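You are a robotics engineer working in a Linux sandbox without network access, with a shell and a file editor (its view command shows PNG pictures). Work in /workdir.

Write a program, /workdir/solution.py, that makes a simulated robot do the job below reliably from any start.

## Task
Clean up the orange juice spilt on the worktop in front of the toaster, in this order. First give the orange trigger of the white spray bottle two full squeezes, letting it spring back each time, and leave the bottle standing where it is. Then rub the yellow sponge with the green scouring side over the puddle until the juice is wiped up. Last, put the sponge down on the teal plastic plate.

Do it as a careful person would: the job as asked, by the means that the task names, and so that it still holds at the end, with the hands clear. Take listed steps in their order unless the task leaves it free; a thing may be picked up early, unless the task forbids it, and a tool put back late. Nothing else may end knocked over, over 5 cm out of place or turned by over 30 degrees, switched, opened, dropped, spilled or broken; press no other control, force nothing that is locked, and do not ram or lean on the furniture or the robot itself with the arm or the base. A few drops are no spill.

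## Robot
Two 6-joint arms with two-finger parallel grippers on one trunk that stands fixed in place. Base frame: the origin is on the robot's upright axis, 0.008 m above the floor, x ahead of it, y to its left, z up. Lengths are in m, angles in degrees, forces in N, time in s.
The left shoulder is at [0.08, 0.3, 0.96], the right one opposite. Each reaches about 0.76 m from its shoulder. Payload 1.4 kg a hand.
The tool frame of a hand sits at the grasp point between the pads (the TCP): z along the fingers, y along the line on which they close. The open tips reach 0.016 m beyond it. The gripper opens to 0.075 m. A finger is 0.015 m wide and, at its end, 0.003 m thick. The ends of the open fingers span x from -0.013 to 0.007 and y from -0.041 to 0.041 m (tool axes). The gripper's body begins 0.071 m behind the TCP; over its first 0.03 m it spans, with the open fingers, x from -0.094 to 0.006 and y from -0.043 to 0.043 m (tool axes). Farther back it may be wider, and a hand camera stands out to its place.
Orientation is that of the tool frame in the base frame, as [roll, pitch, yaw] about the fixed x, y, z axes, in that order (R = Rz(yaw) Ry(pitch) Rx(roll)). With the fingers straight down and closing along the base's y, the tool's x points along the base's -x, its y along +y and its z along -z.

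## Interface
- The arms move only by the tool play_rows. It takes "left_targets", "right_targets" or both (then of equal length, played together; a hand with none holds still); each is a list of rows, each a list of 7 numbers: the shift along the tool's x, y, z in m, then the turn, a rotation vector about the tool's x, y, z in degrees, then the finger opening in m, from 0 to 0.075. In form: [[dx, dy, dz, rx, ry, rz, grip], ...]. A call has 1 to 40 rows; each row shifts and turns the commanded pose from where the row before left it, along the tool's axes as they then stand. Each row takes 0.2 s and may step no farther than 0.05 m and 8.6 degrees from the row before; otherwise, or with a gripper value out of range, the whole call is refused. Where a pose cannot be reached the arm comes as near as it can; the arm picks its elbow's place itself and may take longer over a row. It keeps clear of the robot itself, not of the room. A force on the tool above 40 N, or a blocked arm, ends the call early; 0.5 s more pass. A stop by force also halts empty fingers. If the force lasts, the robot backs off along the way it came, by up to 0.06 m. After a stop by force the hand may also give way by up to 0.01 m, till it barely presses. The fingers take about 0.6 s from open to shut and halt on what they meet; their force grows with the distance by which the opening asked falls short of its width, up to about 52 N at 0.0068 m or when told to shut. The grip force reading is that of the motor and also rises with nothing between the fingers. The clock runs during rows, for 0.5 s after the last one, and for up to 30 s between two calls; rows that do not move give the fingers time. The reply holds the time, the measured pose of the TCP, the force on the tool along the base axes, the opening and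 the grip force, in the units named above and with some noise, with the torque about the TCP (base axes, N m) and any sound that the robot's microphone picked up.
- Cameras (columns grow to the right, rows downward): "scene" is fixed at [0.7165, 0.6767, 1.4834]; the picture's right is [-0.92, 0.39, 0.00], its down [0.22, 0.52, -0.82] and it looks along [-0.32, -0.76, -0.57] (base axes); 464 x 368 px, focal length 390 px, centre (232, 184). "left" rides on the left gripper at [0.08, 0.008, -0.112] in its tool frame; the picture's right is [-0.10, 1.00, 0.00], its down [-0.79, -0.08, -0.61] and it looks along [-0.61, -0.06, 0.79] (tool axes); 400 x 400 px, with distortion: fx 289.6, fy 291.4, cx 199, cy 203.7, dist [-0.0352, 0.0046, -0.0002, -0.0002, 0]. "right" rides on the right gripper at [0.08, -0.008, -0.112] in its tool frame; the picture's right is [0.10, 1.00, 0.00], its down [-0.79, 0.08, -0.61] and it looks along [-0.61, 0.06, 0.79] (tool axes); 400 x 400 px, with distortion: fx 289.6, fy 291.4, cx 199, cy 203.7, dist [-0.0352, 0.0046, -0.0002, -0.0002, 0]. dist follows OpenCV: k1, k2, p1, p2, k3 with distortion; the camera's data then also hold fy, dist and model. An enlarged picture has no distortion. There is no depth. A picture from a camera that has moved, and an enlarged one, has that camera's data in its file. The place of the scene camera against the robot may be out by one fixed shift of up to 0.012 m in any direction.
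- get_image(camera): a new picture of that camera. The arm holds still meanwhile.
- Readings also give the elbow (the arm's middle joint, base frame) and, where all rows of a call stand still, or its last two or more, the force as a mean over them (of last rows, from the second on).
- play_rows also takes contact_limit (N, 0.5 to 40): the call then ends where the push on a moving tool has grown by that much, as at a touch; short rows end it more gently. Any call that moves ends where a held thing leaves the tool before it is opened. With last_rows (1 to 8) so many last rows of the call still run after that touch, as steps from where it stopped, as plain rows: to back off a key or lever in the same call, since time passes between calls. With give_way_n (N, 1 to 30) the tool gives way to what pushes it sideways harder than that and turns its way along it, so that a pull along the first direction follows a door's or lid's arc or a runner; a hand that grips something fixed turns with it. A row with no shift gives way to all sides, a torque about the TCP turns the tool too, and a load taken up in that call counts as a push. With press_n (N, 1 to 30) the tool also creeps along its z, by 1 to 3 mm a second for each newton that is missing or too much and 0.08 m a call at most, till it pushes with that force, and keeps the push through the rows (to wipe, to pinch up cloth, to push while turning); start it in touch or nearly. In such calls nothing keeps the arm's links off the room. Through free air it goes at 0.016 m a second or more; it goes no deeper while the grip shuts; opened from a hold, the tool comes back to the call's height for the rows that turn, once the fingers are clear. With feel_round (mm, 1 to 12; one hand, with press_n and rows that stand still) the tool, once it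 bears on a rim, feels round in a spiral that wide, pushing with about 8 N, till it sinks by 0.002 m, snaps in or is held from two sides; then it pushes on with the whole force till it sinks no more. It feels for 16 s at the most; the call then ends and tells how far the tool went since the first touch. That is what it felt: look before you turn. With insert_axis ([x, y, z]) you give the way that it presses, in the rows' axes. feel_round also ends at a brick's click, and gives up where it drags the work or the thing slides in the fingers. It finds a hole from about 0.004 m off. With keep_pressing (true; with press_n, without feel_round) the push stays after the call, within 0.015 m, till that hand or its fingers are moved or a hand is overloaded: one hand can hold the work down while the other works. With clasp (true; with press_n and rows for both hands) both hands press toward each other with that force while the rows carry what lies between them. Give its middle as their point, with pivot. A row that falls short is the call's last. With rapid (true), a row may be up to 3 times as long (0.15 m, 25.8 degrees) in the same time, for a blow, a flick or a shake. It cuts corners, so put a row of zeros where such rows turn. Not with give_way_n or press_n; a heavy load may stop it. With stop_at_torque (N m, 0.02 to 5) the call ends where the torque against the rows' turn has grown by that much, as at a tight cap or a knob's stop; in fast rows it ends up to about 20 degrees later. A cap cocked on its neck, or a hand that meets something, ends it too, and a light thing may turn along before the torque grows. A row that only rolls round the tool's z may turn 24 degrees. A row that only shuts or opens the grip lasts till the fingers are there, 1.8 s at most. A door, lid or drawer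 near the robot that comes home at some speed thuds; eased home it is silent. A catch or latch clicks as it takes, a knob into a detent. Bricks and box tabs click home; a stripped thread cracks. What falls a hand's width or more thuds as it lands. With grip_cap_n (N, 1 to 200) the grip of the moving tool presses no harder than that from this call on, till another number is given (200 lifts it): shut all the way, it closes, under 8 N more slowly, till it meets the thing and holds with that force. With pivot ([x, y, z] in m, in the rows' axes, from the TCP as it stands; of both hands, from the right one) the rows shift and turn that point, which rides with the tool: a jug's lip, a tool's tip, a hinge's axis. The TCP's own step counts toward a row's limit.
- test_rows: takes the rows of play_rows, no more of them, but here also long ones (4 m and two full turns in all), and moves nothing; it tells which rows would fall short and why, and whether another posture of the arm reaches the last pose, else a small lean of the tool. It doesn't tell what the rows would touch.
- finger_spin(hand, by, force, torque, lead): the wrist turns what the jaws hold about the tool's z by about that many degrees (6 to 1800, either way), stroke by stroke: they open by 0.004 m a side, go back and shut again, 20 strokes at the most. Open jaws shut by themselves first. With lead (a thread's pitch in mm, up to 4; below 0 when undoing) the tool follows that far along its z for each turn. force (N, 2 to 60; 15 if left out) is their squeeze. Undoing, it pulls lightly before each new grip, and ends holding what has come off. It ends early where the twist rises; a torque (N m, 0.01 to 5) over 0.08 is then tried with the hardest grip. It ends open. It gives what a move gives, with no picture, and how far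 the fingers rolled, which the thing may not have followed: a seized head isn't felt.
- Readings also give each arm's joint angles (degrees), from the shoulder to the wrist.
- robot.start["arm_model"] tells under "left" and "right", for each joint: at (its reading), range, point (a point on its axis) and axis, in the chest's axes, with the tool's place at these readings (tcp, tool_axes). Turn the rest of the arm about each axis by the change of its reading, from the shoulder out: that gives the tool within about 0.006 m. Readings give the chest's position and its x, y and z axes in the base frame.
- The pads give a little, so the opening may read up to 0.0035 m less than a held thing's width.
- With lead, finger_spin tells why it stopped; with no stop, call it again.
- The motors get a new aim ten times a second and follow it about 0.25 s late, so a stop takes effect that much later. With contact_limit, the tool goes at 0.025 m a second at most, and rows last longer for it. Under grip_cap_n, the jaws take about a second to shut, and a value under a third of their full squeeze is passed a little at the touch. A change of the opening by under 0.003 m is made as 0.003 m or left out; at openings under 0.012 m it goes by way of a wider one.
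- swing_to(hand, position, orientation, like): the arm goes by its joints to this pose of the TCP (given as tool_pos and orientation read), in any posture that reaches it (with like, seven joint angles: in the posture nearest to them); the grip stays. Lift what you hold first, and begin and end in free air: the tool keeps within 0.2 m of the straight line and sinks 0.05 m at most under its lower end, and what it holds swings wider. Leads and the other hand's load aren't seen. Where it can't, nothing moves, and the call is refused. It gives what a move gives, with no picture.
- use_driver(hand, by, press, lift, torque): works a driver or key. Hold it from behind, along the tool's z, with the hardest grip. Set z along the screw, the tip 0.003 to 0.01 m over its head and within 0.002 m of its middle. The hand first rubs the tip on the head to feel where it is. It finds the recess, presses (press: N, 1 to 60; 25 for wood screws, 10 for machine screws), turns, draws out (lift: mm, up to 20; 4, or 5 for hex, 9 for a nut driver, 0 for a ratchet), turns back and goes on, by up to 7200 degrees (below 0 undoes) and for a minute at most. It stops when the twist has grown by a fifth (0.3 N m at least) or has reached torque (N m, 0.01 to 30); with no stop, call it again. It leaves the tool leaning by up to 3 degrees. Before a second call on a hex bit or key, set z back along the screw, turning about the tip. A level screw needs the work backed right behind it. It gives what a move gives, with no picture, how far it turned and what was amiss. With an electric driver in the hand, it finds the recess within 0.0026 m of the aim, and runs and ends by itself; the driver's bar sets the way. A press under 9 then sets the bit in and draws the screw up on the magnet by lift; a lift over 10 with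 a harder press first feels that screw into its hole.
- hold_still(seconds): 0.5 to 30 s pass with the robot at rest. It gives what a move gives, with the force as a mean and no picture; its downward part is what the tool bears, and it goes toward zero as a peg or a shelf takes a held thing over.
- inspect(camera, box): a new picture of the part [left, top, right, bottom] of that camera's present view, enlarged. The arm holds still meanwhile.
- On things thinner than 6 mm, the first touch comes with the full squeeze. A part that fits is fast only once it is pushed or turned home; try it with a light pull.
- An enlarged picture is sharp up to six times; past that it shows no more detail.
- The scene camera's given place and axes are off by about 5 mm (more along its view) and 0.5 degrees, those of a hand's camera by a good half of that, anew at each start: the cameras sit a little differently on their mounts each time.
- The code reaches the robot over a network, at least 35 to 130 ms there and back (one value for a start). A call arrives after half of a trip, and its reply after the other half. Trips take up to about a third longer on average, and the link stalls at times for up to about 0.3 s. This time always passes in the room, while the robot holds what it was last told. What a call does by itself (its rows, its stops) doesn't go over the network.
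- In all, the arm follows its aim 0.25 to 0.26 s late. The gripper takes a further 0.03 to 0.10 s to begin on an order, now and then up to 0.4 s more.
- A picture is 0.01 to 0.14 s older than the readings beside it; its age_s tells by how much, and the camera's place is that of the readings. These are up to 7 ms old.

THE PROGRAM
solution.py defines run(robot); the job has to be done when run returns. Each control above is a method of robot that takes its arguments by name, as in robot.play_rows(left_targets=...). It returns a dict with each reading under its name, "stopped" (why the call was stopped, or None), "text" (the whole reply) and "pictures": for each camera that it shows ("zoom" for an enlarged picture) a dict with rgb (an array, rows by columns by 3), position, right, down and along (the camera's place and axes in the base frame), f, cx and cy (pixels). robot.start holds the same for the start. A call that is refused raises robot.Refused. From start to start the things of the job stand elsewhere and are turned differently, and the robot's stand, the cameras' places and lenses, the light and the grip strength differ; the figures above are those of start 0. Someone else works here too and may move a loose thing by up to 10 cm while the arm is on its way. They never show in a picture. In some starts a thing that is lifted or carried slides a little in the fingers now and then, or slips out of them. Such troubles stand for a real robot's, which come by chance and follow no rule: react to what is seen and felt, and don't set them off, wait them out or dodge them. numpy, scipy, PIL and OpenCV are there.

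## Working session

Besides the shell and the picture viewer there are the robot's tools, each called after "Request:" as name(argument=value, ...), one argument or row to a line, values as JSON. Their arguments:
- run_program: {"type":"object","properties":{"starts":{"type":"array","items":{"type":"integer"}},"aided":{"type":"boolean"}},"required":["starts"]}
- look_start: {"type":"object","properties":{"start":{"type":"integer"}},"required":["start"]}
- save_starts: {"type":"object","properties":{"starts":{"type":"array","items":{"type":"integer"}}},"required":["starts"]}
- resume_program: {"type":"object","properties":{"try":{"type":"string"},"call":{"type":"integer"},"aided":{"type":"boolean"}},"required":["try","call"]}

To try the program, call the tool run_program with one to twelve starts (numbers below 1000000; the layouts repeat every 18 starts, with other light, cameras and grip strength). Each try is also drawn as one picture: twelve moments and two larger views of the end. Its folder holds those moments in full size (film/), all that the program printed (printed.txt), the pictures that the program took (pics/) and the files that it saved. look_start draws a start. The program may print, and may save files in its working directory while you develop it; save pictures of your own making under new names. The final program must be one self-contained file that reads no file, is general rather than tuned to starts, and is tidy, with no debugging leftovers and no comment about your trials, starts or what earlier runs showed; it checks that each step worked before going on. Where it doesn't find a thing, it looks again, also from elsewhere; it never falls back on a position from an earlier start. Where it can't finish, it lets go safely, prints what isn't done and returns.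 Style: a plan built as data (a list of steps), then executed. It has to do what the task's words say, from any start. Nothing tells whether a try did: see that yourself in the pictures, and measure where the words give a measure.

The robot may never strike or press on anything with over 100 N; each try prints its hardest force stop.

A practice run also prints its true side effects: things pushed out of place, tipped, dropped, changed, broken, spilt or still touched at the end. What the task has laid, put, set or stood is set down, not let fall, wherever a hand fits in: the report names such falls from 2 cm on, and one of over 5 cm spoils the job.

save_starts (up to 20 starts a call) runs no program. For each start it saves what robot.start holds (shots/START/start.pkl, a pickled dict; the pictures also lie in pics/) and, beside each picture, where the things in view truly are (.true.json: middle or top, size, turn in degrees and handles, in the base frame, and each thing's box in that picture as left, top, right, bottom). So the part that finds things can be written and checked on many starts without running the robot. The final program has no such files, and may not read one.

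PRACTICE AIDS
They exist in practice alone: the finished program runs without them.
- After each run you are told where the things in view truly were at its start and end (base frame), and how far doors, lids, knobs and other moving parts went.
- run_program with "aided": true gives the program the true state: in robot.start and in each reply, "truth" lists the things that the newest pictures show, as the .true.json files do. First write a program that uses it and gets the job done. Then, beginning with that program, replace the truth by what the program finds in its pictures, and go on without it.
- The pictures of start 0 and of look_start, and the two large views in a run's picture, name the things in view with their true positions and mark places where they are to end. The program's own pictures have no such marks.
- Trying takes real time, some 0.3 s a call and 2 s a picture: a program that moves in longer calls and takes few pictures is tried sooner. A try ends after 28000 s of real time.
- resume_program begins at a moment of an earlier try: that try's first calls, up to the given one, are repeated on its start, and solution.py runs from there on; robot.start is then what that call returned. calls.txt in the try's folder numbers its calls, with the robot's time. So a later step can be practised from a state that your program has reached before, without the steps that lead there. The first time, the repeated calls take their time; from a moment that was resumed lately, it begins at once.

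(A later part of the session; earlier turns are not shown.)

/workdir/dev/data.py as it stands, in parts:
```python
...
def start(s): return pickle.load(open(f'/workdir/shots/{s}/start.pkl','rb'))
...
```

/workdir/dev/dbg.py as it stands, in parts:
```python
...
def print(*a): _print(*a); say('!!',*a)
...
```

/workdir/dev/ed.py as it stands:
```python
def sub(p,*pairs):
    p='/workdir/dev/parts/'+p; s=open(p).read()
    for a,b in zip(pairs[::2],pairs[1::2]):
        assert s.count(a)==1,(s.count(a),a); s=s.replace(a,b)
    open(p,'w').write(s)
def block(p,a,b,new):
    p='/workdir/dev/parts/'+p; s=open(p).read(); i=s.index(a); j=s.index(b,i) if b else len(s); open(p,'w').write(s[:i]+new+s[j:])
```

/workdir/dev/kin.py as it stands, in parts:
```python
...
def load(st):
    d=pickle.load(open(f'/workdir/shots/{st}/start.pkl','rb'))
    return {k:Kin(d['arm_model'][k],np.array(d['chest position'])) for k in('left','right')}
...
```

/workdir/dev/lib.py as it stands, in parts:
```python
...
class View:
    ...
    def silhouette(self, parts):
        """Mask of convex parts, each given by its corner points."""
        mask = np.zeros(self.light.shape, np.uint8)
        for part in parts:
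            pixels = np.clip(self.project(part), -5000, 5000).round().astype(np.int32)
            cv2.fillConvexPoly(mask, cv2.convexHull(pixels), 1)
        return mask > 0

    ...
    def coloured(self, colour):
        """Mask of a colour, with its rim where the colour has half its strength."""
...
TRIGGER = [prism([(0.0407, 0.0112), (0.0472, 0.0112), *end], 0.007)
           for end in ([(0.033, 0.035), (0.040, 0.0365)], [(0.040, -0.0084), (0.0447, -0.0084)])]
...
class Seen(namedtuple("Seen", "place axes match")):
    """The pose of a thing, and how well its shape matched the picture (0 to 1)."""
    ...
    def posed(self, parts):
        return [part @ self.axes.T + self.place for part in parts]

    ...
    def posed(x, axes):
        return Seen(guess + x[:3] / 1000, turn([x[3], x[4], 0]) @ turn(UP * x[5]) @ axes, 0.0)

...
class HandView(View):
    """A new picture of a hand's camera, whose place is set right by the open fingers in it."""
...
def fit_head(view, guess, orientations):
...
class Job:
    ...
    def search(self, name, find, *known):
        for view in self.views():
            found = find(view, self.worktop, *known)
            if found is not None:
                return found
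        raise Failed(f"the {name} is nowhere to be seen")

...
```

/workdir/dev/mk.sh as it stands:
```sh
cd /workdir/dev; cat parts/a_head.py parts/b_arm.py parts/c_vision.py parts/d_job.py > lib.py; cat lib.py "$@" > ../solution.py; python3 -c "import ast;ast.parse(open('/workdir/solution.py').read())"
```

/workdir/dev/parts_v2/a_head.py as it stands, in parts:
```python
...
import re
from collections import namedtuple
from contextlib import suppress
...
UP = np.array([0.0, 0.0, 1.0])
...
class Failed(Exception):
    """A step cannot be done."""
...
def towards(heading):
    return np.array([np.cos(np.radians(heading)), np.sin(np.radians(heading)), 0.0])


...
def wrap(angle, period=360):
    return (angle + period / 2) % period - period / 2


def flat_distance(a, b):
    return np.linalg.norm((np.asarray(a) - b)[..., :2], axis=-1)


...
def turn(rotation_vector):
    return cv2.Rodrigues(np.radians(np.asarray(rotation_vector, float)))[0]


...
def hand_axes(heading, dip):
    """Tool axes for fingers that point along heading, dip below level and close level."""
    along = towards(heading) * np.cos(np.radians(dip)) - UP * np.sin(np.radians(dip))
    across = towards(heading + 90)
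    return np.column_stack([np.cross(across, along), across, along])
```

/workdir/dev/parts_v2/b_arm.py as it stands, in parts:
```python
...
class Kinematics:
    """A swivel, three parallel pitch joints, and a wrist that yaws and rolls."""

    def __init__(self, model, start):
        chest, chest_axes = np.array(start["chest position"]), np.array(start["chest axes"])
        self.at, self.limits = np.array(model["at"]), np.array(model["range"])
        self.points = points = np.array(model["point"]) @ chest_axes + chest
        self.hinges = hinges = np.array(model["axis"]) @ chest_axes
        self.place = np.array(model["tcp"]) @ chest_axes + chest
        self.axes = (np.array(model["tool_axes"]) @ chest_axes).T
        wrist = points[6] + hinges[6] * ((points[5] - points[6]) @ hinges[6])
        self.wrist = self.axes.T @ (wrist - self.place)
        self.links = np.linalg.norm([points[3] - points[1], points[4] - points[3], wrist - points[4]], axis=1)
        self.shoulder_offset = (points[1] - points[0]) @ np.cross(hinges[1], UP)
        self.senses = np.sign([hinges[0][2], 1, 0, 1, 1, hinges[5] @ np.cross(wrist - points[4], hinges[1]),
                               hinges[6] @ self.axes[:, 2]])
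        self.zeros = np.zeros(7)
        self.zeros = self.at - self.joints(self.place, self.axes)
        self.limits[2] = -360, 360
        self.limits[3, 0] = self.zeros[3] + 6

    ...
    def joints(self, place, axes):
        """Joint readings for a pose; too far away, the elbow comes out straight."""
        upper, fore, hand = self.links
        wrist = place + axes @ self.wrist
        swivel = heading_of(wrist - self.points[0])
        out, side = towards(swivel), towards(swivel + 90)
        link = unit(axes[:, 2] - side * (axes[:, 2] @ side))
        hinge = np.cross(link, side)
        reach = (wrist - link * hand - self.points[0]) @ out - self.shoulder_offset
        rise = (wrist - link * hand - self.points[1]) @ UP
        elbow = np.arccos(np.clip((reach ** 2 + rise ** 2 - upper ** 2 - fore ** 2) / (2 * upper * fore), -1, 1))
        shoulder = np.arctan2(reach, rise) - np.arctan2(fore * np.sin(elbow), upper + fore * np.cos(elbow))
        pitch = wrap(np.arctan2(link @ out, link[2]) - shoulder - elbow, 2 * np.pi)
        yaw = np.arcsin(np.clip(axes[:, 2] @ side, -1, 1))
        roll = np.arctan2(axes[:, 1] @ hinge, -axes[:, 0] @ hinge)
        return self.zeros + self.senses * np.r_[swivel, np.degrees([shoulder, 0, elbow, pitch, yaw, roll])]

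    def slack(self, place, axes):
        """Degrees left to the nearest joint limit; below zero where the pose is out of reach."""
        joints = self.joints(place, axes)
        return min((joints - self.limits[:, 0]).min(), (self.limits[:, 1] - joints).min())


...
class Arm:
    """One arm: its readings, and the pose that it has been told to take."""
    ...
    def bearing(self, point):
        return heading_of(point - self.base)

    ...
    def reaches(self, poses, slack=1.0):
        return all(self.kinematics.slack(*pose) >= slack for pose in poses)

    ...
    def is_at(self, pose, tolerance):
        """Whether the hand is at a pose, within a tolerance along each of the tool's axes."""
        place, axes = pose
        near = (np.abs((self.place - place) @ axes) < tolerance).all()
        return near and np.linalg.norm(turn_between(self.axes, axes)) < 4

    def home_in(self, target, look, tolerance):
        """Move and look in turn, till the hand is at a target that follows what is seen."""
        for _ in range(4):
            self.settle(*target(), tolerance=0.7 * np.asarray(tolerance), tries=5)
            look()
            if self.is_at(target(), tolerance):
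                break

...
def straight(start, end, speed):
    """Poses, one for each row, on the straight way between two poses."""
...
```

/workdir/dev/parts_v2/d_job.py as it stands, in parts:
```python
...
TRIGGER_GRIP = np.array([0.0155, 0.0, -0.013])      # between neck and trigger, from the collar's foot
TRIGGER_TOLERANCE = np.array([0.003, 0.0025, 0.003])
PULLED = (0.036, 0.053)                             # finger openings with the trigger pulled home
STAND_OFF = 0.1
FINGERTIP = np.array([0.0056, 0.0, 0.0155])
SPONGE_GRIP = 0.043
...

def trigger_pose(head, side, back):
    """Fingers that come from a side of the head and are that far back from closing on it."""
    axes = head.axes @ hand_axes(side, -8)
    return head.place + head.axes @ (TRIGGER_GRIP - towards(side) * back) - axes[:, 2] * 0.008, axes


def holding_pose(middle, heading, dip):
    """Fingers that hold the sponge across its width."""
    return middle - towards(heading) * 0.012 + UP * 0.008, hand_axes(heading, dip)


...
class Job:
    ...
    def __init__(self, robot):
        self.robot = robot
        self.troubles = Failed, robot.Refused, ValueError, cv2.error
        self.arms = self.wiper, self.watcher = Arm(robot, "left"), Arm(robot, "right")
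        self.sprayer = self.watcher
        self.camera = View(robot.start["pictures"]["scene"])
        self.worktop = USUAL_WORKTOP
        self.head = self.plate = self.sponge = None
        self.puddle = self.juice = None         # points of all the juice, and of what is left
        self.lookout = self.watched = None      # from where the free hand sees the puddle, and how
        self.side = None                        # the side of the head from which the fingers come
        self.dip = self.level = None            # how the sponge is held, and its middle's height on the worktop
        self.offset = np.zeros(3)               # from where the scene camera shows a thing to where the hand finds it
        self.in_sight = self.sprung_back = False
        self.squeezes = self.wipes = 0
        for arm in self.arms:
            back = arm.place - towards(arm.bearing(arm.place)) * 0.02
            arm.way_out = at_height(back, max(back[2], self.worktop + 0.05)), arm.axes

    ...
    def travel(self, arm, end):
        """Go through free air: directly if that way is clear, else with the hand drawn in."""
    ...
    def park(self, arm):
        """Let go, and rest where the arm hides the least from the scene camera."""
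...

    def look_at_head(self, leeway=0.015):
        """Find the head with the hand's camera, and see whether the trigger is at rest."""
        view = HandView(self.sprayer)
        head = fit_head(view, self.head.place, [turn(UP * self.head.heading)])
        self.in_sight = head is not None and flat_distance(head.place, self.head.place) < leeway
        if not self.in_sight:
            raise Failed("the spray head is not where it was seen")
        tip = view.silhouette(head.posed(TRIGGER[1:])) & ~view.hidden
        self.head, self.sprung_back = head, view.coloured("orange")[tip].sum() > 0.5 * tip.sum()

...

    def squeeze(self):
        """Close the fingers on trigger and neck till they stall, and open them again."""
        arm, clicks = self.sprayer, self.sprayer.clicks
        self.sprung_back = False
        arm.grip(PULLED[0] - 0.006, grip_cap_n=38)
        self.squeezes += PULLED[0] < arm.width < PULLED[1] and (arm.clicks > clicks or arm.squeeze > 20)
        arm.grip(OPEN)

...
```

Request:
resume_program(
  try="022_start201",
  call=29,
  aided=true,
)

```text
start 201: the program ran to its end; ended at 45 s after 21 calls; force stops 0; side effects: sponge was laid on the spill, not wiped over it; picture: runs/025_start201/film.png
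truly, at the start (base frame, m): second spray bottle trigger middle [0.573, -0.157, 1.126], turned to -0.0 degrees (shut 0.0, open 20.0); sponge middle [0.554, 0.184, 0.917]; plastic plate middle [0.545, 0.363, 0.912], turned -169.0 degrees; spray bottle middle [0.552, -0.187, 1.035], turned -125.0 degrees; egg cup middle [0.706, -0.246, 0.928], turned -85.0 degrees; pot cupboard left door middle [0.413, 0.246, 0.473], turned to 0.0 degrees (shut 0.0, open 105.0); left browning slider middle [0.716, 0.141, 0.945], slid to 0.027 (shut 0.0, open 0.054)
truly, at the end (base frame, m): second spray bottle trigger middle [0.588, -0.161, 1.126], turned to -0.0 degrees (shut 0.0, open 20.0); sponge middle [0.554, 0.184, 0.917]; plastic plate middle [0.545, 0.363, 0.912], turned -169.0 degrees; spray bottle middle [0.56, -0.185, 1.035], turned -140.0 degrees; egg cup middle [0.706, -0.246, 0.928], turned -85.0 degrees; right browning slider middle [0.727, 0.008, 0.945], slid to 0.027 (shut 0.0, open 0.054); right toaster lever middle [0.826, 0.016, 1.032], slid to -0.0 (shut 0.0, open 0.068); left browning slider middle [0.716, 0.141, 0.945], slid to 0.027 (shut 0.0, open 0.054); toaster middle [0.85, 0.086, 0.997], turned -85.0 degrees; left toaster lever middle [0.814, 0.15, 1.032], slid to -0.0 (shut 0.0, open 0.068)
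truly, parts that move: second spray bottle trigger turns from 0 (shut) to 20 (open) degrees: -0 at the start, -0 to 20 on the way, -0 at the end; pot cupboard left door turns from 0 (shut) to 105 (open) degrees: 0 at the start, 0 to 0 on the way, 0 at the end; left browning slider slides from 0 (shut) to 54 (open) mm: 27 at the start, 27 to 27 on the way, 27 at the end; right toaster lever slides from 0 (shut) to 68 (open) mm: -0 at the start, -0 to -0 on the way, -0 at the end; left toaster lever slides from 0 (shut) to 68 (open) mm: -0 at the start, -0 to -0 on the way, -0 at the end; right browning slider slides from 0 (shut) to 54 (open) mm: 27 at the start, 27 to 27 on the way, 27 at the end
start 35.1 [0.5397, -0.1682, 1.1175] [-10.2, 77.8, -46.6] 0.075 0.2 False None -0.0 ([0.554, -0.184, 1.035], -127.0, 0)
62 36.1 [0.5404, -0.1674, 1.1162] [-10.5, 78.0, -46.6] 0.0619 0.0 False None -0.0 ([0.554, -0.184, 1.035], -127.0, 0)
59 37.0 [0.5407, -0.167, 1.116] [-10.6, 78.1, -46.8] 0.0596 3.8 False None 1.2 ([0.554, -0.184, 1.035], -127.0, 0)
56 38.0 [0.5398, -0.1679, 1.1155] [-10.9, 78.2, -47.1] 0.0566 5.2 False None 4.8 ([0.554, -0.184, 1.036], -127.0, 0)
53 39.1 [0.5396, -0.1685, 1.1151] [-11.9, 78.2, -48.2] 0.0536 5.9 False None 8.9 ([0.554, -0.184, 1.036], -127.0, 0)
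50 40.1 [0.5394, -0.1688, 1.1151] [-12.8, 78.1, -49.3] 0.0506 7.4 True None 12.7 ([0.554, -0.184, 1.036], -127.0, 0)
47 41.1 [0.5387, -0.1692, 1.115] [-12.8, 78.1, -49.6] 0.0481 8.3 False None 16.2 ([0.554, -0.183, 1.036], -128.0, 0)
44 42.0 [0.5381, -0.1705, 1.1146] [-15.9, 78.0, -52.8] 0.0442 19.9 False None 20.0 ([0.555, -0.183, 1.036], -130.0, 0)
41 42.8 [0.5379, -0.1707, 1.1144] [-18.5, 77.9, -55.4] 0.0432 16.5 False None 20.0 ([0.555, -0.183, 1.036], -130.0, 0)
38 43.8 [0.5369, -0.1716, 1.1142] [-13.7, 78.2, -51.0] 0.0373 0.1 False stopped in row 1 (left hand): the held thing left the tool; the commanded pose is now the measured one -0.0 ([0.56, -0.185, 1.036], -140.0, 0)
75 44.8 [0.5361, -0.1724, 1.1143] [-13.6, 78.2, -51.1] 0.075 0.1 False None -0.0 ([0.559, -0.185, 1.036], -140.0, 0)
```

```bash
cd /workdir/dev; cat > q16.py <<'EOF'
import re,glob,sys,numpy as np,collections
v=lambda s:np.array([float(x) for x in s.replace(',',' ').split()])
D=collections.defaultdict(list)
for run in sorted(sum((glob.glob(f'/workdir/runs/{p}*/trace.txt') for p in sys.argv[1:]),[])):
    st=None; M={}
    for l in open(run):
        if l.startswith('=='): st=l[3:22]
        m=re.search(r' q \[(.*?)\]',l)
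        if m: M[st]=min(M.get(st,999),v(m[1])[3])
    for k,x in M.items(): D[k].append((int(x),run[14:-10]))
for k,x in D.items(): print(k.strip(),sorted(x)[:7])
EOF
python3 q16.py 017 018 019 020 021
```

```text
raise the hands out [(44, '018_start8108'), (44, '020_start44'), (44, '021_start44'), (86, '017_start25'), (86, '018_start3103'), (86, '019_start48'), (86, '020_start48')]
find the plate, the [(106, '018_start700107'), (107, '017_start27'), (107, '018_start8108'), (108, '017_start19'), (108, '017_start22'), (108, '017_start25'), (108, '017_start28')]
bring a hand to the [(61, '017_start22'), (61, '017_start23'), (61, '018_start600106'), (64, '017_start31'), (69, '018_start700107'), (70, '017_start33'), (70, '018_start111111')]
put the fingers rou [(40, '017_start23'), (41, '017_start22'), (41, '018_start600106'), (46, '017_start31'), (54, '018_start111111'), (55, '017_start33'), (55, '018_start700107')]
give the trigger it [(39, '017_start23'), (40, '017_start22'), (41, '018_start600106'), (46, '017_start31'), (54, '018_start111111'), (55, '017_start33'), (55, '018_start700107')]
let the trigger spr [(38, '018_start600106'), (40, '017_start22'), (41, '017_start23'), (46, '017_start31'), (56, '017_start33'), (56, '018_start111111'), (56, '018_start700107')]
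leave the bottle st [(86, '017_start23'), (86, '018_start600106'), (87, '017_start22'), (88, '017_start31'), (92, '018_start700107'), (93, '017_start33'), (93, '018_start111111')]
get the juice into [(103, '018_start3103'), (104, '017_start19'), (104, '017_start32'), (104, '018_start50105'), (105, '017_start25'), (105, '018_start2102'), (105, '018_start700107')]
pick up the sponge [(23, '021_start42'), (27, '020_start45'), (27, '021_start45'), (31, '020_start41'), (32, '017_start23'), (34, '019_start42'), (34, '020_start42')]
wipe up the juice [(34, '019_start46'), (34, '020_start45'), (36, '017_start28'), (36, '017_start34'), (36, '017_start36'), (36, '021_start46'), (37, '017_start23')]
put the sponge down [(10, '021_start41'), (25, '021_start43'), (34, '020_start48'), (36, '021_start40'), (37, '019_start48'), (37, '021_start37'), (38, '021_start38')]
take the hands clea [(103, '018_start3103'), (104, '017_start19'), (104, '017_start32'), (104, '018_start2102'), (104, '018_start50105'), (105, '017_start25'), (105, '018_start700107')]
```

```bash
cd /workdir/dev && python3 - <<'EOF'
from ed import *
sub('b_arm.py','''    """A swivel, three parallel pitch joints, and a wrist that yaws and rolls."""
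''','''    """A swivel, three parallel pitch joints, and a wrist that yaws and rolls."""

    LEAST_BEND = 15                 # a straighter elbow cannot be steered well
''','self.zeros[3] + 6','self.zeros[3] + self.LEAST_BEND',
'''too far away, the elbow comes out straight."""''','''if it is too far away, the arm stretches towards it."""''',
'''        elbow = np.arccos(np.clip((reach ** 2 + rise ** 2 - upper ** 2 - fore ** 2) / (2 * upper * fore), -1, 1))
''','''        stretch = (reach ** 2 + rise ** 2 - upper ** 2 - fore ** 2) / (2 * upper * fore)
        elbow = np.arccos(np.clip(stretch, -1, np.cos(np.radians(self.LEAST_BEND))))
''','below zero where the pose is out of reach','none where the pose is out of reach')
sub('a_head.py','from collections import namedtuple','from collections import Counter, namedtuple')
block('d_job.py','def trigger_pose','def holding_pose','''def trigger_pose(head, arm, side, back):
    """Fingers that come from a side of the head and are that far back from closing on it.

    Far back they are swung round a little towards the arm's own direction, which spares the wrist.
    """
    side += 0.25 * wrap(arm.bearing(head.place) - head.heading - side) * (back / STAND_OFF) ** 2
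    axes = head.axes @ hand_axes(side, -8)
    return head.place + head.axes @ (TRIGGER_GRIP - towards(side) * back) - axes[:, 2] * 0.008, axes


def trigger_slack(head, arm, side, doubt=0.0):
    """Degrees that an arm has to spare on its way to the trigger, which may be that much nearer or farther."""
    heads = [head._replace(place=head.place + towards(arm.bearing(head.place)) * shift) for shift in (-doubt, doubt)]
    return min(arm.kinematics.slack(*trigger_pose(head, arm, side, back))
               for head, back in product(heads, (STAND_OFF, STAND_OFF / 2, 0)))


''')
block('d_job.py','    def look_at_head','    def squeeze(self)','''    def by_head(self, back):
        return trigger_pose(self.head, self.sprayer, self.side, back)

    def look_at_head(self, leeway=0.015):
        """Find the head with the hand's camera, and see whether the trigger is at rest and in reach."""
        self.in_sight = False
        view = HandView(self.sprayer)
        head = fit_head(view, self.head.place, [turn(UP * self.head.heading)])
        if head is None or flat_distance(head.place, self.head.place) > leeway:
            raise Failed("the spray head is not where it was seen")
        tip = view.silhouette(head.posed(TRIGGER[1:])) & ~view.hidden
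        self.head, self.sprung_back = head, view.coloured("orange")[tip].sum() > 0.5 * tip.sum()
        if not self.sprayer.reaches([self.by_head(0), self.by_head(CLOSE_BY)]):
            self.fell_short[self.sprayer, self.side] += 1
            raise Failed(f"the trigger is out of the {self.sprayer.side} arm's reach")
        self.in_sight = True

    def reach_head(self):
        """Come from the side, with the arm that can do so best."""
        def ease(way):
            slack = trigger_slack(self.head, *way) + min(trigger_slack(self.head, *way, doubt=0.035), 10)
            return min(slack, 25) - 10 * flat_distance(way[0].base, self.head.place) - 25 * self.fell_short[way]

        self.park(self.sprayer)
        self.head = self.search("spray bottle", find_head)
        ways = [way for way in product(self.arms, (-90, 90)) if way[0].reaches([trigger_pose(self.head, *way, STAND_OFF)])]
        if not ways:
            raise Failed("the trigger is out of reach")
        self.sprayer, self.side = max(ways, key=ease)
        self.travel(self.sprayer, self.by_head(STAND_OFF))
        self.look_at_head(leeway=0.06)
        self.sprayer.way_out = self.by_head(STAND_OFF)
        self.sprayer.home_in(lambda: self.by_head(CLOSE_BY), self.look_at_head, (0.005, 0.003, 0.007))

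    def head_in_sight(self):
        return self.in_sight

    def line_up(self):
        self.sprayer.home_in(lambda: self.by_head(0), self.look_at_head, TRIGGER_TOLERANCE)

    def trigger_ready(self):
        return self.sprung_back and self.sprayer.is_at(self.by_head(0), TRIGGER_TOLERANCE + 0.001)

''')
sub('d_job.py','STAND_OFF = 0.1\n','STAND_OFF, CLOSE_BY = 0.1, 0.035                    # from how far the hand looks at the head on its way in\n',
'''        self.dip = self.level = None ''','''        self.fell_short = Counter()             # how often an arm could not get to the trigger from a side
        self.dip = self.level = None ''')
EOF
sh mk.sh; cat > q14.py <<'EOF'
from rp import *
import json
rng=np.random.default_rng(0)
for s in range(18):
    fs=[f for s2 in range(s,80,18) for f in glob.glob(f'/workdir/shots/{s2}/pics/*.true.json')]
    b=None
    for f in fs:
        t=json.load(open(f)); t=t if isinstance(t,list) else t.get('things',t)
        b=b or next((x for x in t if x['name']=='spray bottle'),None)
    b=b or dict(centre=[0.599, 0.132, 1.041],yaw=-91)
    d=pickle.load(open(fs[0].split('/pics')[0]+'/start.pkl','rb'))
    class R: start=d
    arms=[Arm(R,'left'),Arm(R,'right')]
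    head=Seen(np.array(b['centre'])+UP*.077,turn(UP*(b['yaw']+180)),1)
    out=[]
    for a in arms:
        for side in(-90,90):
            sl=[a.kinematics.slack(*trigger_pose(head,a,side,k)) for k in(.1,.07,.05,.035,0)]
            if max(sl)<1: continue
            out.append(f"{a.side[0]}{side} {np.round(sl)} {trigger_slack(head,a,side):.0f} {trigger_slack(head,a,side,.035):.0f} q {a.kinematics.joints(*trigger_pose(head,a,side,0))[3:].round()}")
    ok=0
    for k in range(200):
        h=head._replace(place=head.place+towards(rng.uniform(0,360))*rng.uniform(.03,.1))
        ok+=any(a.reaches([trigger_pose(h,a,sd,k) for k in(.1,.035,0)]) for a in arms for sd in(-90,90))
    print(s,head.place.round(2),round(head.heading),' | '.join(out),ok/200)
EOF
python3 q14.py
```

```text
0 [ 0.53 -0.31  1.11] 50 l-90 [52. 40. 31. 22. -0.] -0 -0 q [ 29. -13. 105.  -2.] | r-90 [28. 26. 26. 27. 30.] 26 24 q [122. -57. 148. -13.] 1.0
1 [ 0.53 -0.31  1.13] 48 l-90 [51. 39. 29. 19. -0.] -0 -0 q [ 29. -11. 102.  -2.] | r-90 [26. 24. 24. 25. 28.] 24 21 q [119. -54. 150. -14.] 1.0
2 [ 0.53 -0.29  1.11] 53 l-90 [49. 48. 39. 32.  8.] 8 -0 q [ 37. -17. 107.  -3.] | r-90 [28. 26. 27. 27. 31.] 27 24 q [122. -57. 147. -13.] 1.0
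3 [ 0.55 -0.19  1.11] 55 l-90 [43. 45. 47. 49. 46.] 43 29 q [ 74. -34. 101.  -2.] | r-90 [22. 19. 19. 19. 22.] 19 17 q [106. -60. 156. -19.] 1.0
4 [ 0.51 -0.29  1.13] 50 l-90 [51. 50. 42. 35. 15.] 15 -0 q [ 43. -18. 105.  -2.] | r-90 [23. 22. 22. 23. 26.] 22 19 q [123. -57. 152. -15.] 1.0
5 [ 0.52 -0.29  1.12] 45 l-90 [50. 49. 40. 33. 10.] 10 -0 q [ 38. -17.  98.  -1.] | r-90 [21. 18. 18. 19. 22.] 18 15 q [117. -62. 156. -19.] 1.0
6 [ 0.54 -0.31  1.12] 49 l-90 [52. 40. 30. 20. -0.] -0 -0 q [ 29. -12. 103.  -2.] | r-90 [27. 25. 25. 26. 29.] 25 22 q [118. -56. 149. -14.] 1.0
7 [ 0.61 -0.23  1.13] 55 l-90 [53. 41. 31. 22. -0.] -0 -0 q [ 29. -11. 100.  -1.] | r-90 [32. 28. 28. 28. 30.] 28 26 q [ 95. -47. 148. -13.] 1.0
8 [0.6  0.13 1.12] 89 l-90 [39. 39. 40. 40. 42.] 39 32 q [113. -46. 111.  -3.] | r-90 [41. 37. 33. 26.  6.] 6 -0 q [ 35. -21. 142. -10.] 1.0
9 [ 0.59 -0.28  1.12] 49 l-90 [47. 33. 21.  9. -0.] -0 -0 q [ 29. -13.  97.  -1.] | r-90 [29. 26. 26. 26. 28.] 26 24 q [103. -53. 150. -14.] 1.0
10 [ 0.56 -0.32  1.11] 50 l-90 [42. 26. 12. -0. -0.] -0 -0 q [ 29. -14. 103.  -2.] | r-90 [31. 30. 30. 30. 33.] 30 27 q [114. -54. 145. -11.] 1.0
11 [ 0.47 -0.29  1.13] 48 l-90 [49. 52. 50. 44. 28.] 28 -0 q [ 56. -24. 106.  -2.] | r-90 [17. 16. 17. 18. 22.] 17 10 q [129. -61. 156. -19.] 1.0
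12 [ 0.65 -0.16  1.13] 55 l-90 [51. 50. 42. 35. 13.] 13 -0 q [ 42. -17.  92.  -0.] | r-90 [28. 24. 23. 23. 24.] 23 21 q [ 70. -41. 154. -16.] 0.89
13 [ 0.54 -0.28  1.11] 54 l-90 [49. 48. 40. 32.  9.] 9 -0 q [ 38. -17. 107.  -2.] | r-90 [29. 27. 27. 28. 31.] 27 24 q [118. -56. 147. -13.] 1.0
14 [ 0.57 -0.18  1.13] 57 l-90 [47. 50. 52. 54. 41.] 41 22 q [ 69. -29. 102.  -2.] | r-90 [25. 22. 21. 21. 24.] 21 19 q [100. -53. 154. -17.] 1.0
15 [ 0.52 -0.26  1.13] 54 l-90 [48. 52. 50. 44. 28.] 28 -0 q [ 57. -24. 107.  -3.] | r-90 [24. 23. 23. 23. 27.] 23 20 q [120. -56. 151. -15.] 1.0
16 [ 0.48 -0.33  1.12] 49 l-90 [50. 45. 36. 28. -0.] -0 -0 q [ 29. -13. 109.  -3.] | r-90 [24. 23. 24. 25. 30.] 24 18 q [134. -58. 148. -13.] 1.0
17 [ 0.51 -0.2   1.13] 45 l-90 [45. 47. 48. 50. 51.] 45 36 q [ 80. -34.  92.  -0.] | r-90 [ 6. -4. -6. -4.  8.] -6 -23 q [106. -80. 167. -39.] 1.0
```

```bash
cd /workdir/dev; cat mk.sh; wc -l parts/*; cat parts/a_head.py parts/b_arm.py
```

```text
cd /workdir/dev; cat parts/a_head.py parts/b_arm.py parts/c_vision.py parts/d_job.py > lib.py; cat lib.py "$@" > ../solution.py; python3 -c "import ast;ast.parse(open('/workdir/solution.py').read())"
   75 parts/a_head.py
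  188 parts/b_arm.py
  432 parts/c_vision.py
  575 parts/d_job.py
 1270 total
"""Spray twice, wipe up the juice with the sponge, and put the sponge on the plate.

The scene camera finds the things and the worktop's height, and the hand cameras guide the last
centimetres. Lengths are in metres and angles in degrees, in the robot's base frame.
"""
import re
from collections import Counter, namedtuple
from contextlib import suppress
from itertools import product

import cv2
import numpy as np
from scipy.ndimage import binary_opening
from scipy.optimize import least_squares
from scipy.spatial.transform import Rotation

UP = np.array([0.0, 0.0, 1.0])
OPEN = 0.075
USUAL_WORKTOP = 0.91                # only where the search for the real height begins
SPONGE_SIZE = np.array([0.095, 0.065, 0.03])
PLATE_RADIUS, PLATE_HEIGHT = 0.095, 0.022
BOTTLE_RADIUS, BOTTLE_HEIGHT = 0.06, 0.27
COLLAR_FOOT = 0.21                  # height of the bottle's collar over its foot


class Failed(Exception):
    """A step cannot be done."""


class Slipped(Failed):
    """The sponge is no longer between the fingers."""


# ---------------------------------------------------------------- geometry

def unit(vector):
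    return np.asarray(vector, float) / max(np.linalg.norm(vector), 1e-12)


def towards(heading):
    return np.array([np.cos(np.radians(heading)), np.sin(np.radians(heading)), 0.0])


def heading_of(vector):
    return float(np.degrees(np.arctan2(vector[1], vector[0])))


def wrap(angle, period=360):
    return (angle + period / 2) % period - period / 2


def flat_distance(a, b):
    return np.linalg.norm((np.asarray(a) - b)[..., :2], axis=-1)


def at_height(point, height):
    return np.array([point[0], point[1], height])


def turn(rotation_vector):
    return cv2.Rodrigues(np.radians(np.asarray(rotation_vector, float)))[0]


def turn_between(start, end):
    """Rotation vector from one orientation to another, in the axes of the first."""
    return Rotation.from_matrix(start.T @ end).as_rotvec(degrees=True)


def hand_axes(heading, dip):
    """Tool axes for fingers that point along heading, dip below level and close level."""
    along = towards(heading) * np.cos(np.radians(dip)) - UP * np.sin(np.radians(dip))
    across = towards(heading + 90)
    return np.column_stack([np.cross(across, along), across, along])


# ---------------------------------------------------------------- arms

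HAND_BALLS = np.array([[0.08, 0, -0.112, 0.018], [0.04, 0, -0.112, 0.012],
                       [0, 0.04, 0.005, 0.012], [0, -0.04, 0.005, 0.012],
                       [-0.02, 0.035, -0.035, 0.028], [-0.02, -0.035, -0.035, 0.028],
                       [-0.044, 0.02, -0.085, 0.052], [-0.044, -0.02, -0.085, 0.052],
                       [-0.044, 0, -0.16, 0.06]])
SHORTFALL = r"out of reach.*?row (?P<row>\d+).*?short by (?P<shift>[\d.]+) m and (?P<turn>[\d.]+) degrees"


class Kinematics:
    """A swivel, three parallel pitch joints, and a wrist that yaws and rolls."""

    LEAST_BEND = 15                 # a straighter elbow cannot be steered well

    def __init__(self, model, start):
        chest, chest_axes = np.array(start["chest position"]), np.array(start["chest axes"])
        self.at, self.limits = np.array(model["at"]), np.array(model["range"])
        self.points = points = np.array(model["point"]) @ chest_axes + chest
        self.hinges = hinges = np.array(model["axis"]) @ chest_axes
        self.place = np.array(model["tcp"]) @ chest_axes + chest
        self.axes = (np.array(model["tool_axes"]) @ chest_axes).T
        wrist = points[6] + hinges[6] * ((points[5] - points[6]) @ hinges[6])
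        self.wrist = self.axes.T @ (wrist - self.place)
        self.links = np.linalg.norm([points[3] - points[1], points[4] - points[3], wrist - points[4]], axis=1)
        self.shoulder_offset = (points[1] - points[0]) @ np.cross(hinges[1], UP)
        self.senses = np.sign([hinges[0][2], 1, 0, 1, 1, hinges[5] @ np.cross(wrist - points[4], hinges[1]),
                               hinges[6] @ self.axes[:, 2]])
        self.zeros = np.zeros(7)
        self.zeros = self.at - self.joints(self.place, self.axes)
        self.limits[2] = -360, 360
        self.limits[3, 0] = self.zeros[3] + self.LEAST_BEND

    def chain(self, joints):
        """The joints' places followed by the tool's, and the tool's axes."""
        points, axes = np.vstack([self.points, self.place]), self.axes
        for i in reversed(range(len(joints))):
            swing = turn(self.hinges[i] * (joints[i] - self.at[i]))
            points[i + 1:], axes = points[i] + (points[i + 1:] - points[i]) @ swing.T, swing @ axes
        return points, axes

    def pose(self, joints):
        points, axes = self.chain(joints)
        return points[-1], axes

    def joints(self, place, axes):
        """Joint readings for a pose; if it is too far away, the arm stretches towards it."""
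        upper, fore, hand = self.links
        wrist = place + axes @ self.wrist
        swivel = heading_of(wrist - self.points[0])
        out, side = towards(swivel), towards(swivel + 90)
        link = unit(axes[:, 2] - side * (axes[:, 2] @ side))
        hinge = np.cross(link, side)
        reach = (wrist - link * hand - self.points[0]) @ out - self.shoulder_offset
        rise = (wrist - link * hand - self.points[1]) @ UP
        stretch = (reach ** 2 + rise ** 2 - upper ** 2 - fore ** 2) / (2 * upper * fore)
        elbow = np.arccos(np.clip(stretch, -1, np.cos(np.radians(self.LEAST_BEND))))
        shoulder = np.arctan2(reach, rise) - np.arctan2(fore * np.sin(elbow), upper + fore * np.cos(elbow))
        pitch = wrap(np.arctan2(link @ out, link[2]) - shoulder - elbow, 2 * np.pi)
        yaw = np.arcsin(np.clip(axes[:, 2] @ side, -1, 1))
        roll = np.arctan2(axes[:, 1] @ hinge, -axes[:, 0] @ hinge)
        return self.zeros + self.senses * np.r_[swivel, np.degrees([shoulder, 0, elbow, pitch, yaw, roll])]

    def slack(self, place, axes):
        """Degrees left to the nearest joint limit; none where the pose is out of reach."""
        joints = self.joints(place, axes)
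        return min((joints - self.limits[:, 0]).min(), (self.limits[:, 1] - joints).min())


def hand_balls(place, axes):
    """Middles and radii of balls that enclose the camera, fingers, gripper and wrist."""
    return HAND_BALLS[:, :3] @ axes.T + place, HAND_BALLS[:, 3]


class Arm:
    """One arm: its readings, and the pose that it has been told to take."""

    FRICTION_LAG = np.array([0.17, 0.42, 0.0, 0.4, 0.33, 0.22, 0.2])

    def __init__(self, robot, side):
        self.robot, self.side = robot, side
        self.kinematics = Kinematics(robot.start["arm_model"][side], robot.start)
        self.base = self.kinematics.points[0]
        self.clicks = 0
        self.read(robot.start)
        self.aim, self.aim_axes, self.opening = self.place, self.axes, OPEN
        self.way_out = None         # the pose by which the hand gets clear of what it is at
        self.mount_votes = None
        self.lag = np.zeros(7)      # how far friction holds each joint behind its aim

    def read(self, reply):
        self.place = np.array(reply[self.side + "_tool_pos"])
        self.axes = Rotation.from_euler("xyz", reply[self.side + "_orientation"], degrees=True).as_matrix()
        self.width = reply[self.side + "_gripper_width"]
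        self.squeeze = reply[self.side + "_grasp_force"]
        self.clicks += "click" in reply["text"]

    def bearing(self, point):
        return heading_of(point - self.base)

    def balls(self, place, axes):
        """Middles and radii of balls that enclose the whole arm."""
        points = self.kinematics.chain(self.kinematics.joints(place, axes))[0][[0, 3, 4, 5]]
        links = np.linspace(points[:-1], points[1:], 8).reshape(-1, 3)
        middles, radii = hand_balls(place, axes)
        return np.vstack([middles, links, points[1]]), np.r_[radii, np.full(len(links), 0.06), 0.09]

    def reaches(self, poses, slack=1.0):
        return all(self.kinematics.slack(*pose) >= slack for pose in poses)

    def follow(self, poses, openings=None, **options):
        """Play one row for each pose. False if the arm was stopped or a row fell short, which ends the call."""
        openings = [self.opening] * len(poses) if openings is None else openings
        rows = []
        for (place, axes), opening in zip(poses, openings):
            shift, twist = self.aim_axes.T @ (place - self.aim), turn_between(self.aim_axes, axes)
            rows.append([float(value) for value in (*shift, *twist, opening)])
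            change = self.kinematics.joints(place, axes) - self.kinematics.joints(self.aim, self.aim_axes)
            self.lag = np.clip(self.lag + change, -self.FRICTION_LAG, self.FRICTION_LAG)
            self.aim, self.aim_axes, self.opening = place, axes, opening
        for first in range(0, len(rows), 40):
            reply = self.robot.play_rows(**{self.side + "_targets": rows[first:first + 40]}, **options)
            self.read(reply)
            if reply["stopped"]:
                self.aim, self.aim_axes = self.place, self.axes
                return False
            if short := re.search(SHORTFALL, reply["text"]):
                place, axes = poses[first + int(short["row"]) - 1]
                self.aim = place + unit(self.place - place) * float(short["shift"])
                self.aim_axes = axes @ turn(unit(turn_between(axes, self.axes)) * float(short["turn"]))
                return False
        return True

    def line(self, place, axes=None, speed=0.1):
        return straight((self.aim, self.aim_axes), (place, self.aim_axes if axes is None else axes), speed)

    def move(self, place, axes=None, speed=0.1, **options):
        return self.follow(self.line(place, axes, speed), **options)

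    def settle(self, place, axes, tolerance=0.002, speed=0.06, tries=3):
        """Bring the reading to a pose in free air, aiming past it by the joints' lag and sag."""
        joints, limits = self.kinematics.joints, self.kinematics.limits
        for _ in range(tries):
            way = joints(place, axes) - joints(self.place, self.axes)
            lag = np.where(np.abs(way) > 0.1, np.sign(way) * self.FRICTION_LAG, self.lag)
            aim = joints(self.aim, self.aim_axes) + way + lag - self.lag
            self.move(*self.kinematics.pose(np.clip(aim, limits[:, 0] + 0.6, limits[:, 1] - 0.6)), speed)
            if self.is_at((place, axes), tolerance):
                break

    def is_at(self, pose, tolerance):
        """Whether the hand is at a pose, within a tolerance along each of the tool's axes."""
        place, axes = pose
        near = (np.abs((self.place - place) @ axes) < tolerance).all()
        return near and np.linalg.norm(turn_between(self.axes, axes)) < 4

    def home_in(self, target, look, tolerance):
        """Move and look in turn, till the hand is at a target that follows what is seen."""
        for _ in range(4):
            self.settle(*target(), tolerance=0.7 * np.asarray(tolerance), tries=5)
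            look()
            if self.is_at(target(), tolerance):
                break

    def grip(self, opening, **options):
        """Move the fingers; a stop halts them, so they get a second call then."""
        for _ in range(2):
            if self.follow([(self.aim, self.aim_axes)] * 4, [opening] * 4, **options):
                break

    def arc(self, start, end):
        """Poses that the hand passes when all joints turn evenly."""
        limits = self.kinematics.limits
        first, last = (np.clip(self.kinematics.joints(*pose), limits[:, 0] + 1, limits[:, 1] - 1)
                       for pose in (start, end))
        count = int(np.abs(last - first).max() / 4) + 2
        stations = [start] + [self.kinematics.pose(q) for q in np.linspace(first, last, count)[1:-1]] + [end]
        return [pose for a, b in zip(stations, stations[1:]) for pose in straight(a, b, 0.22)]


def straight(start, end, speed):
    """Poses, one for each row, on the straight way between two poses."""
    twist = turn_between(start[1], end[1])
    count = int(max(np.linalg.norm(end[0] - start[0]) / (0.2 * speed), np.linalg.norm(twist) / 7)) + 1
    return [(start[0] + (end[0] - start[0]) * share, start[1] @ turn(twist * share))
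            for share in np.arange(1, count + 1) / count]
```

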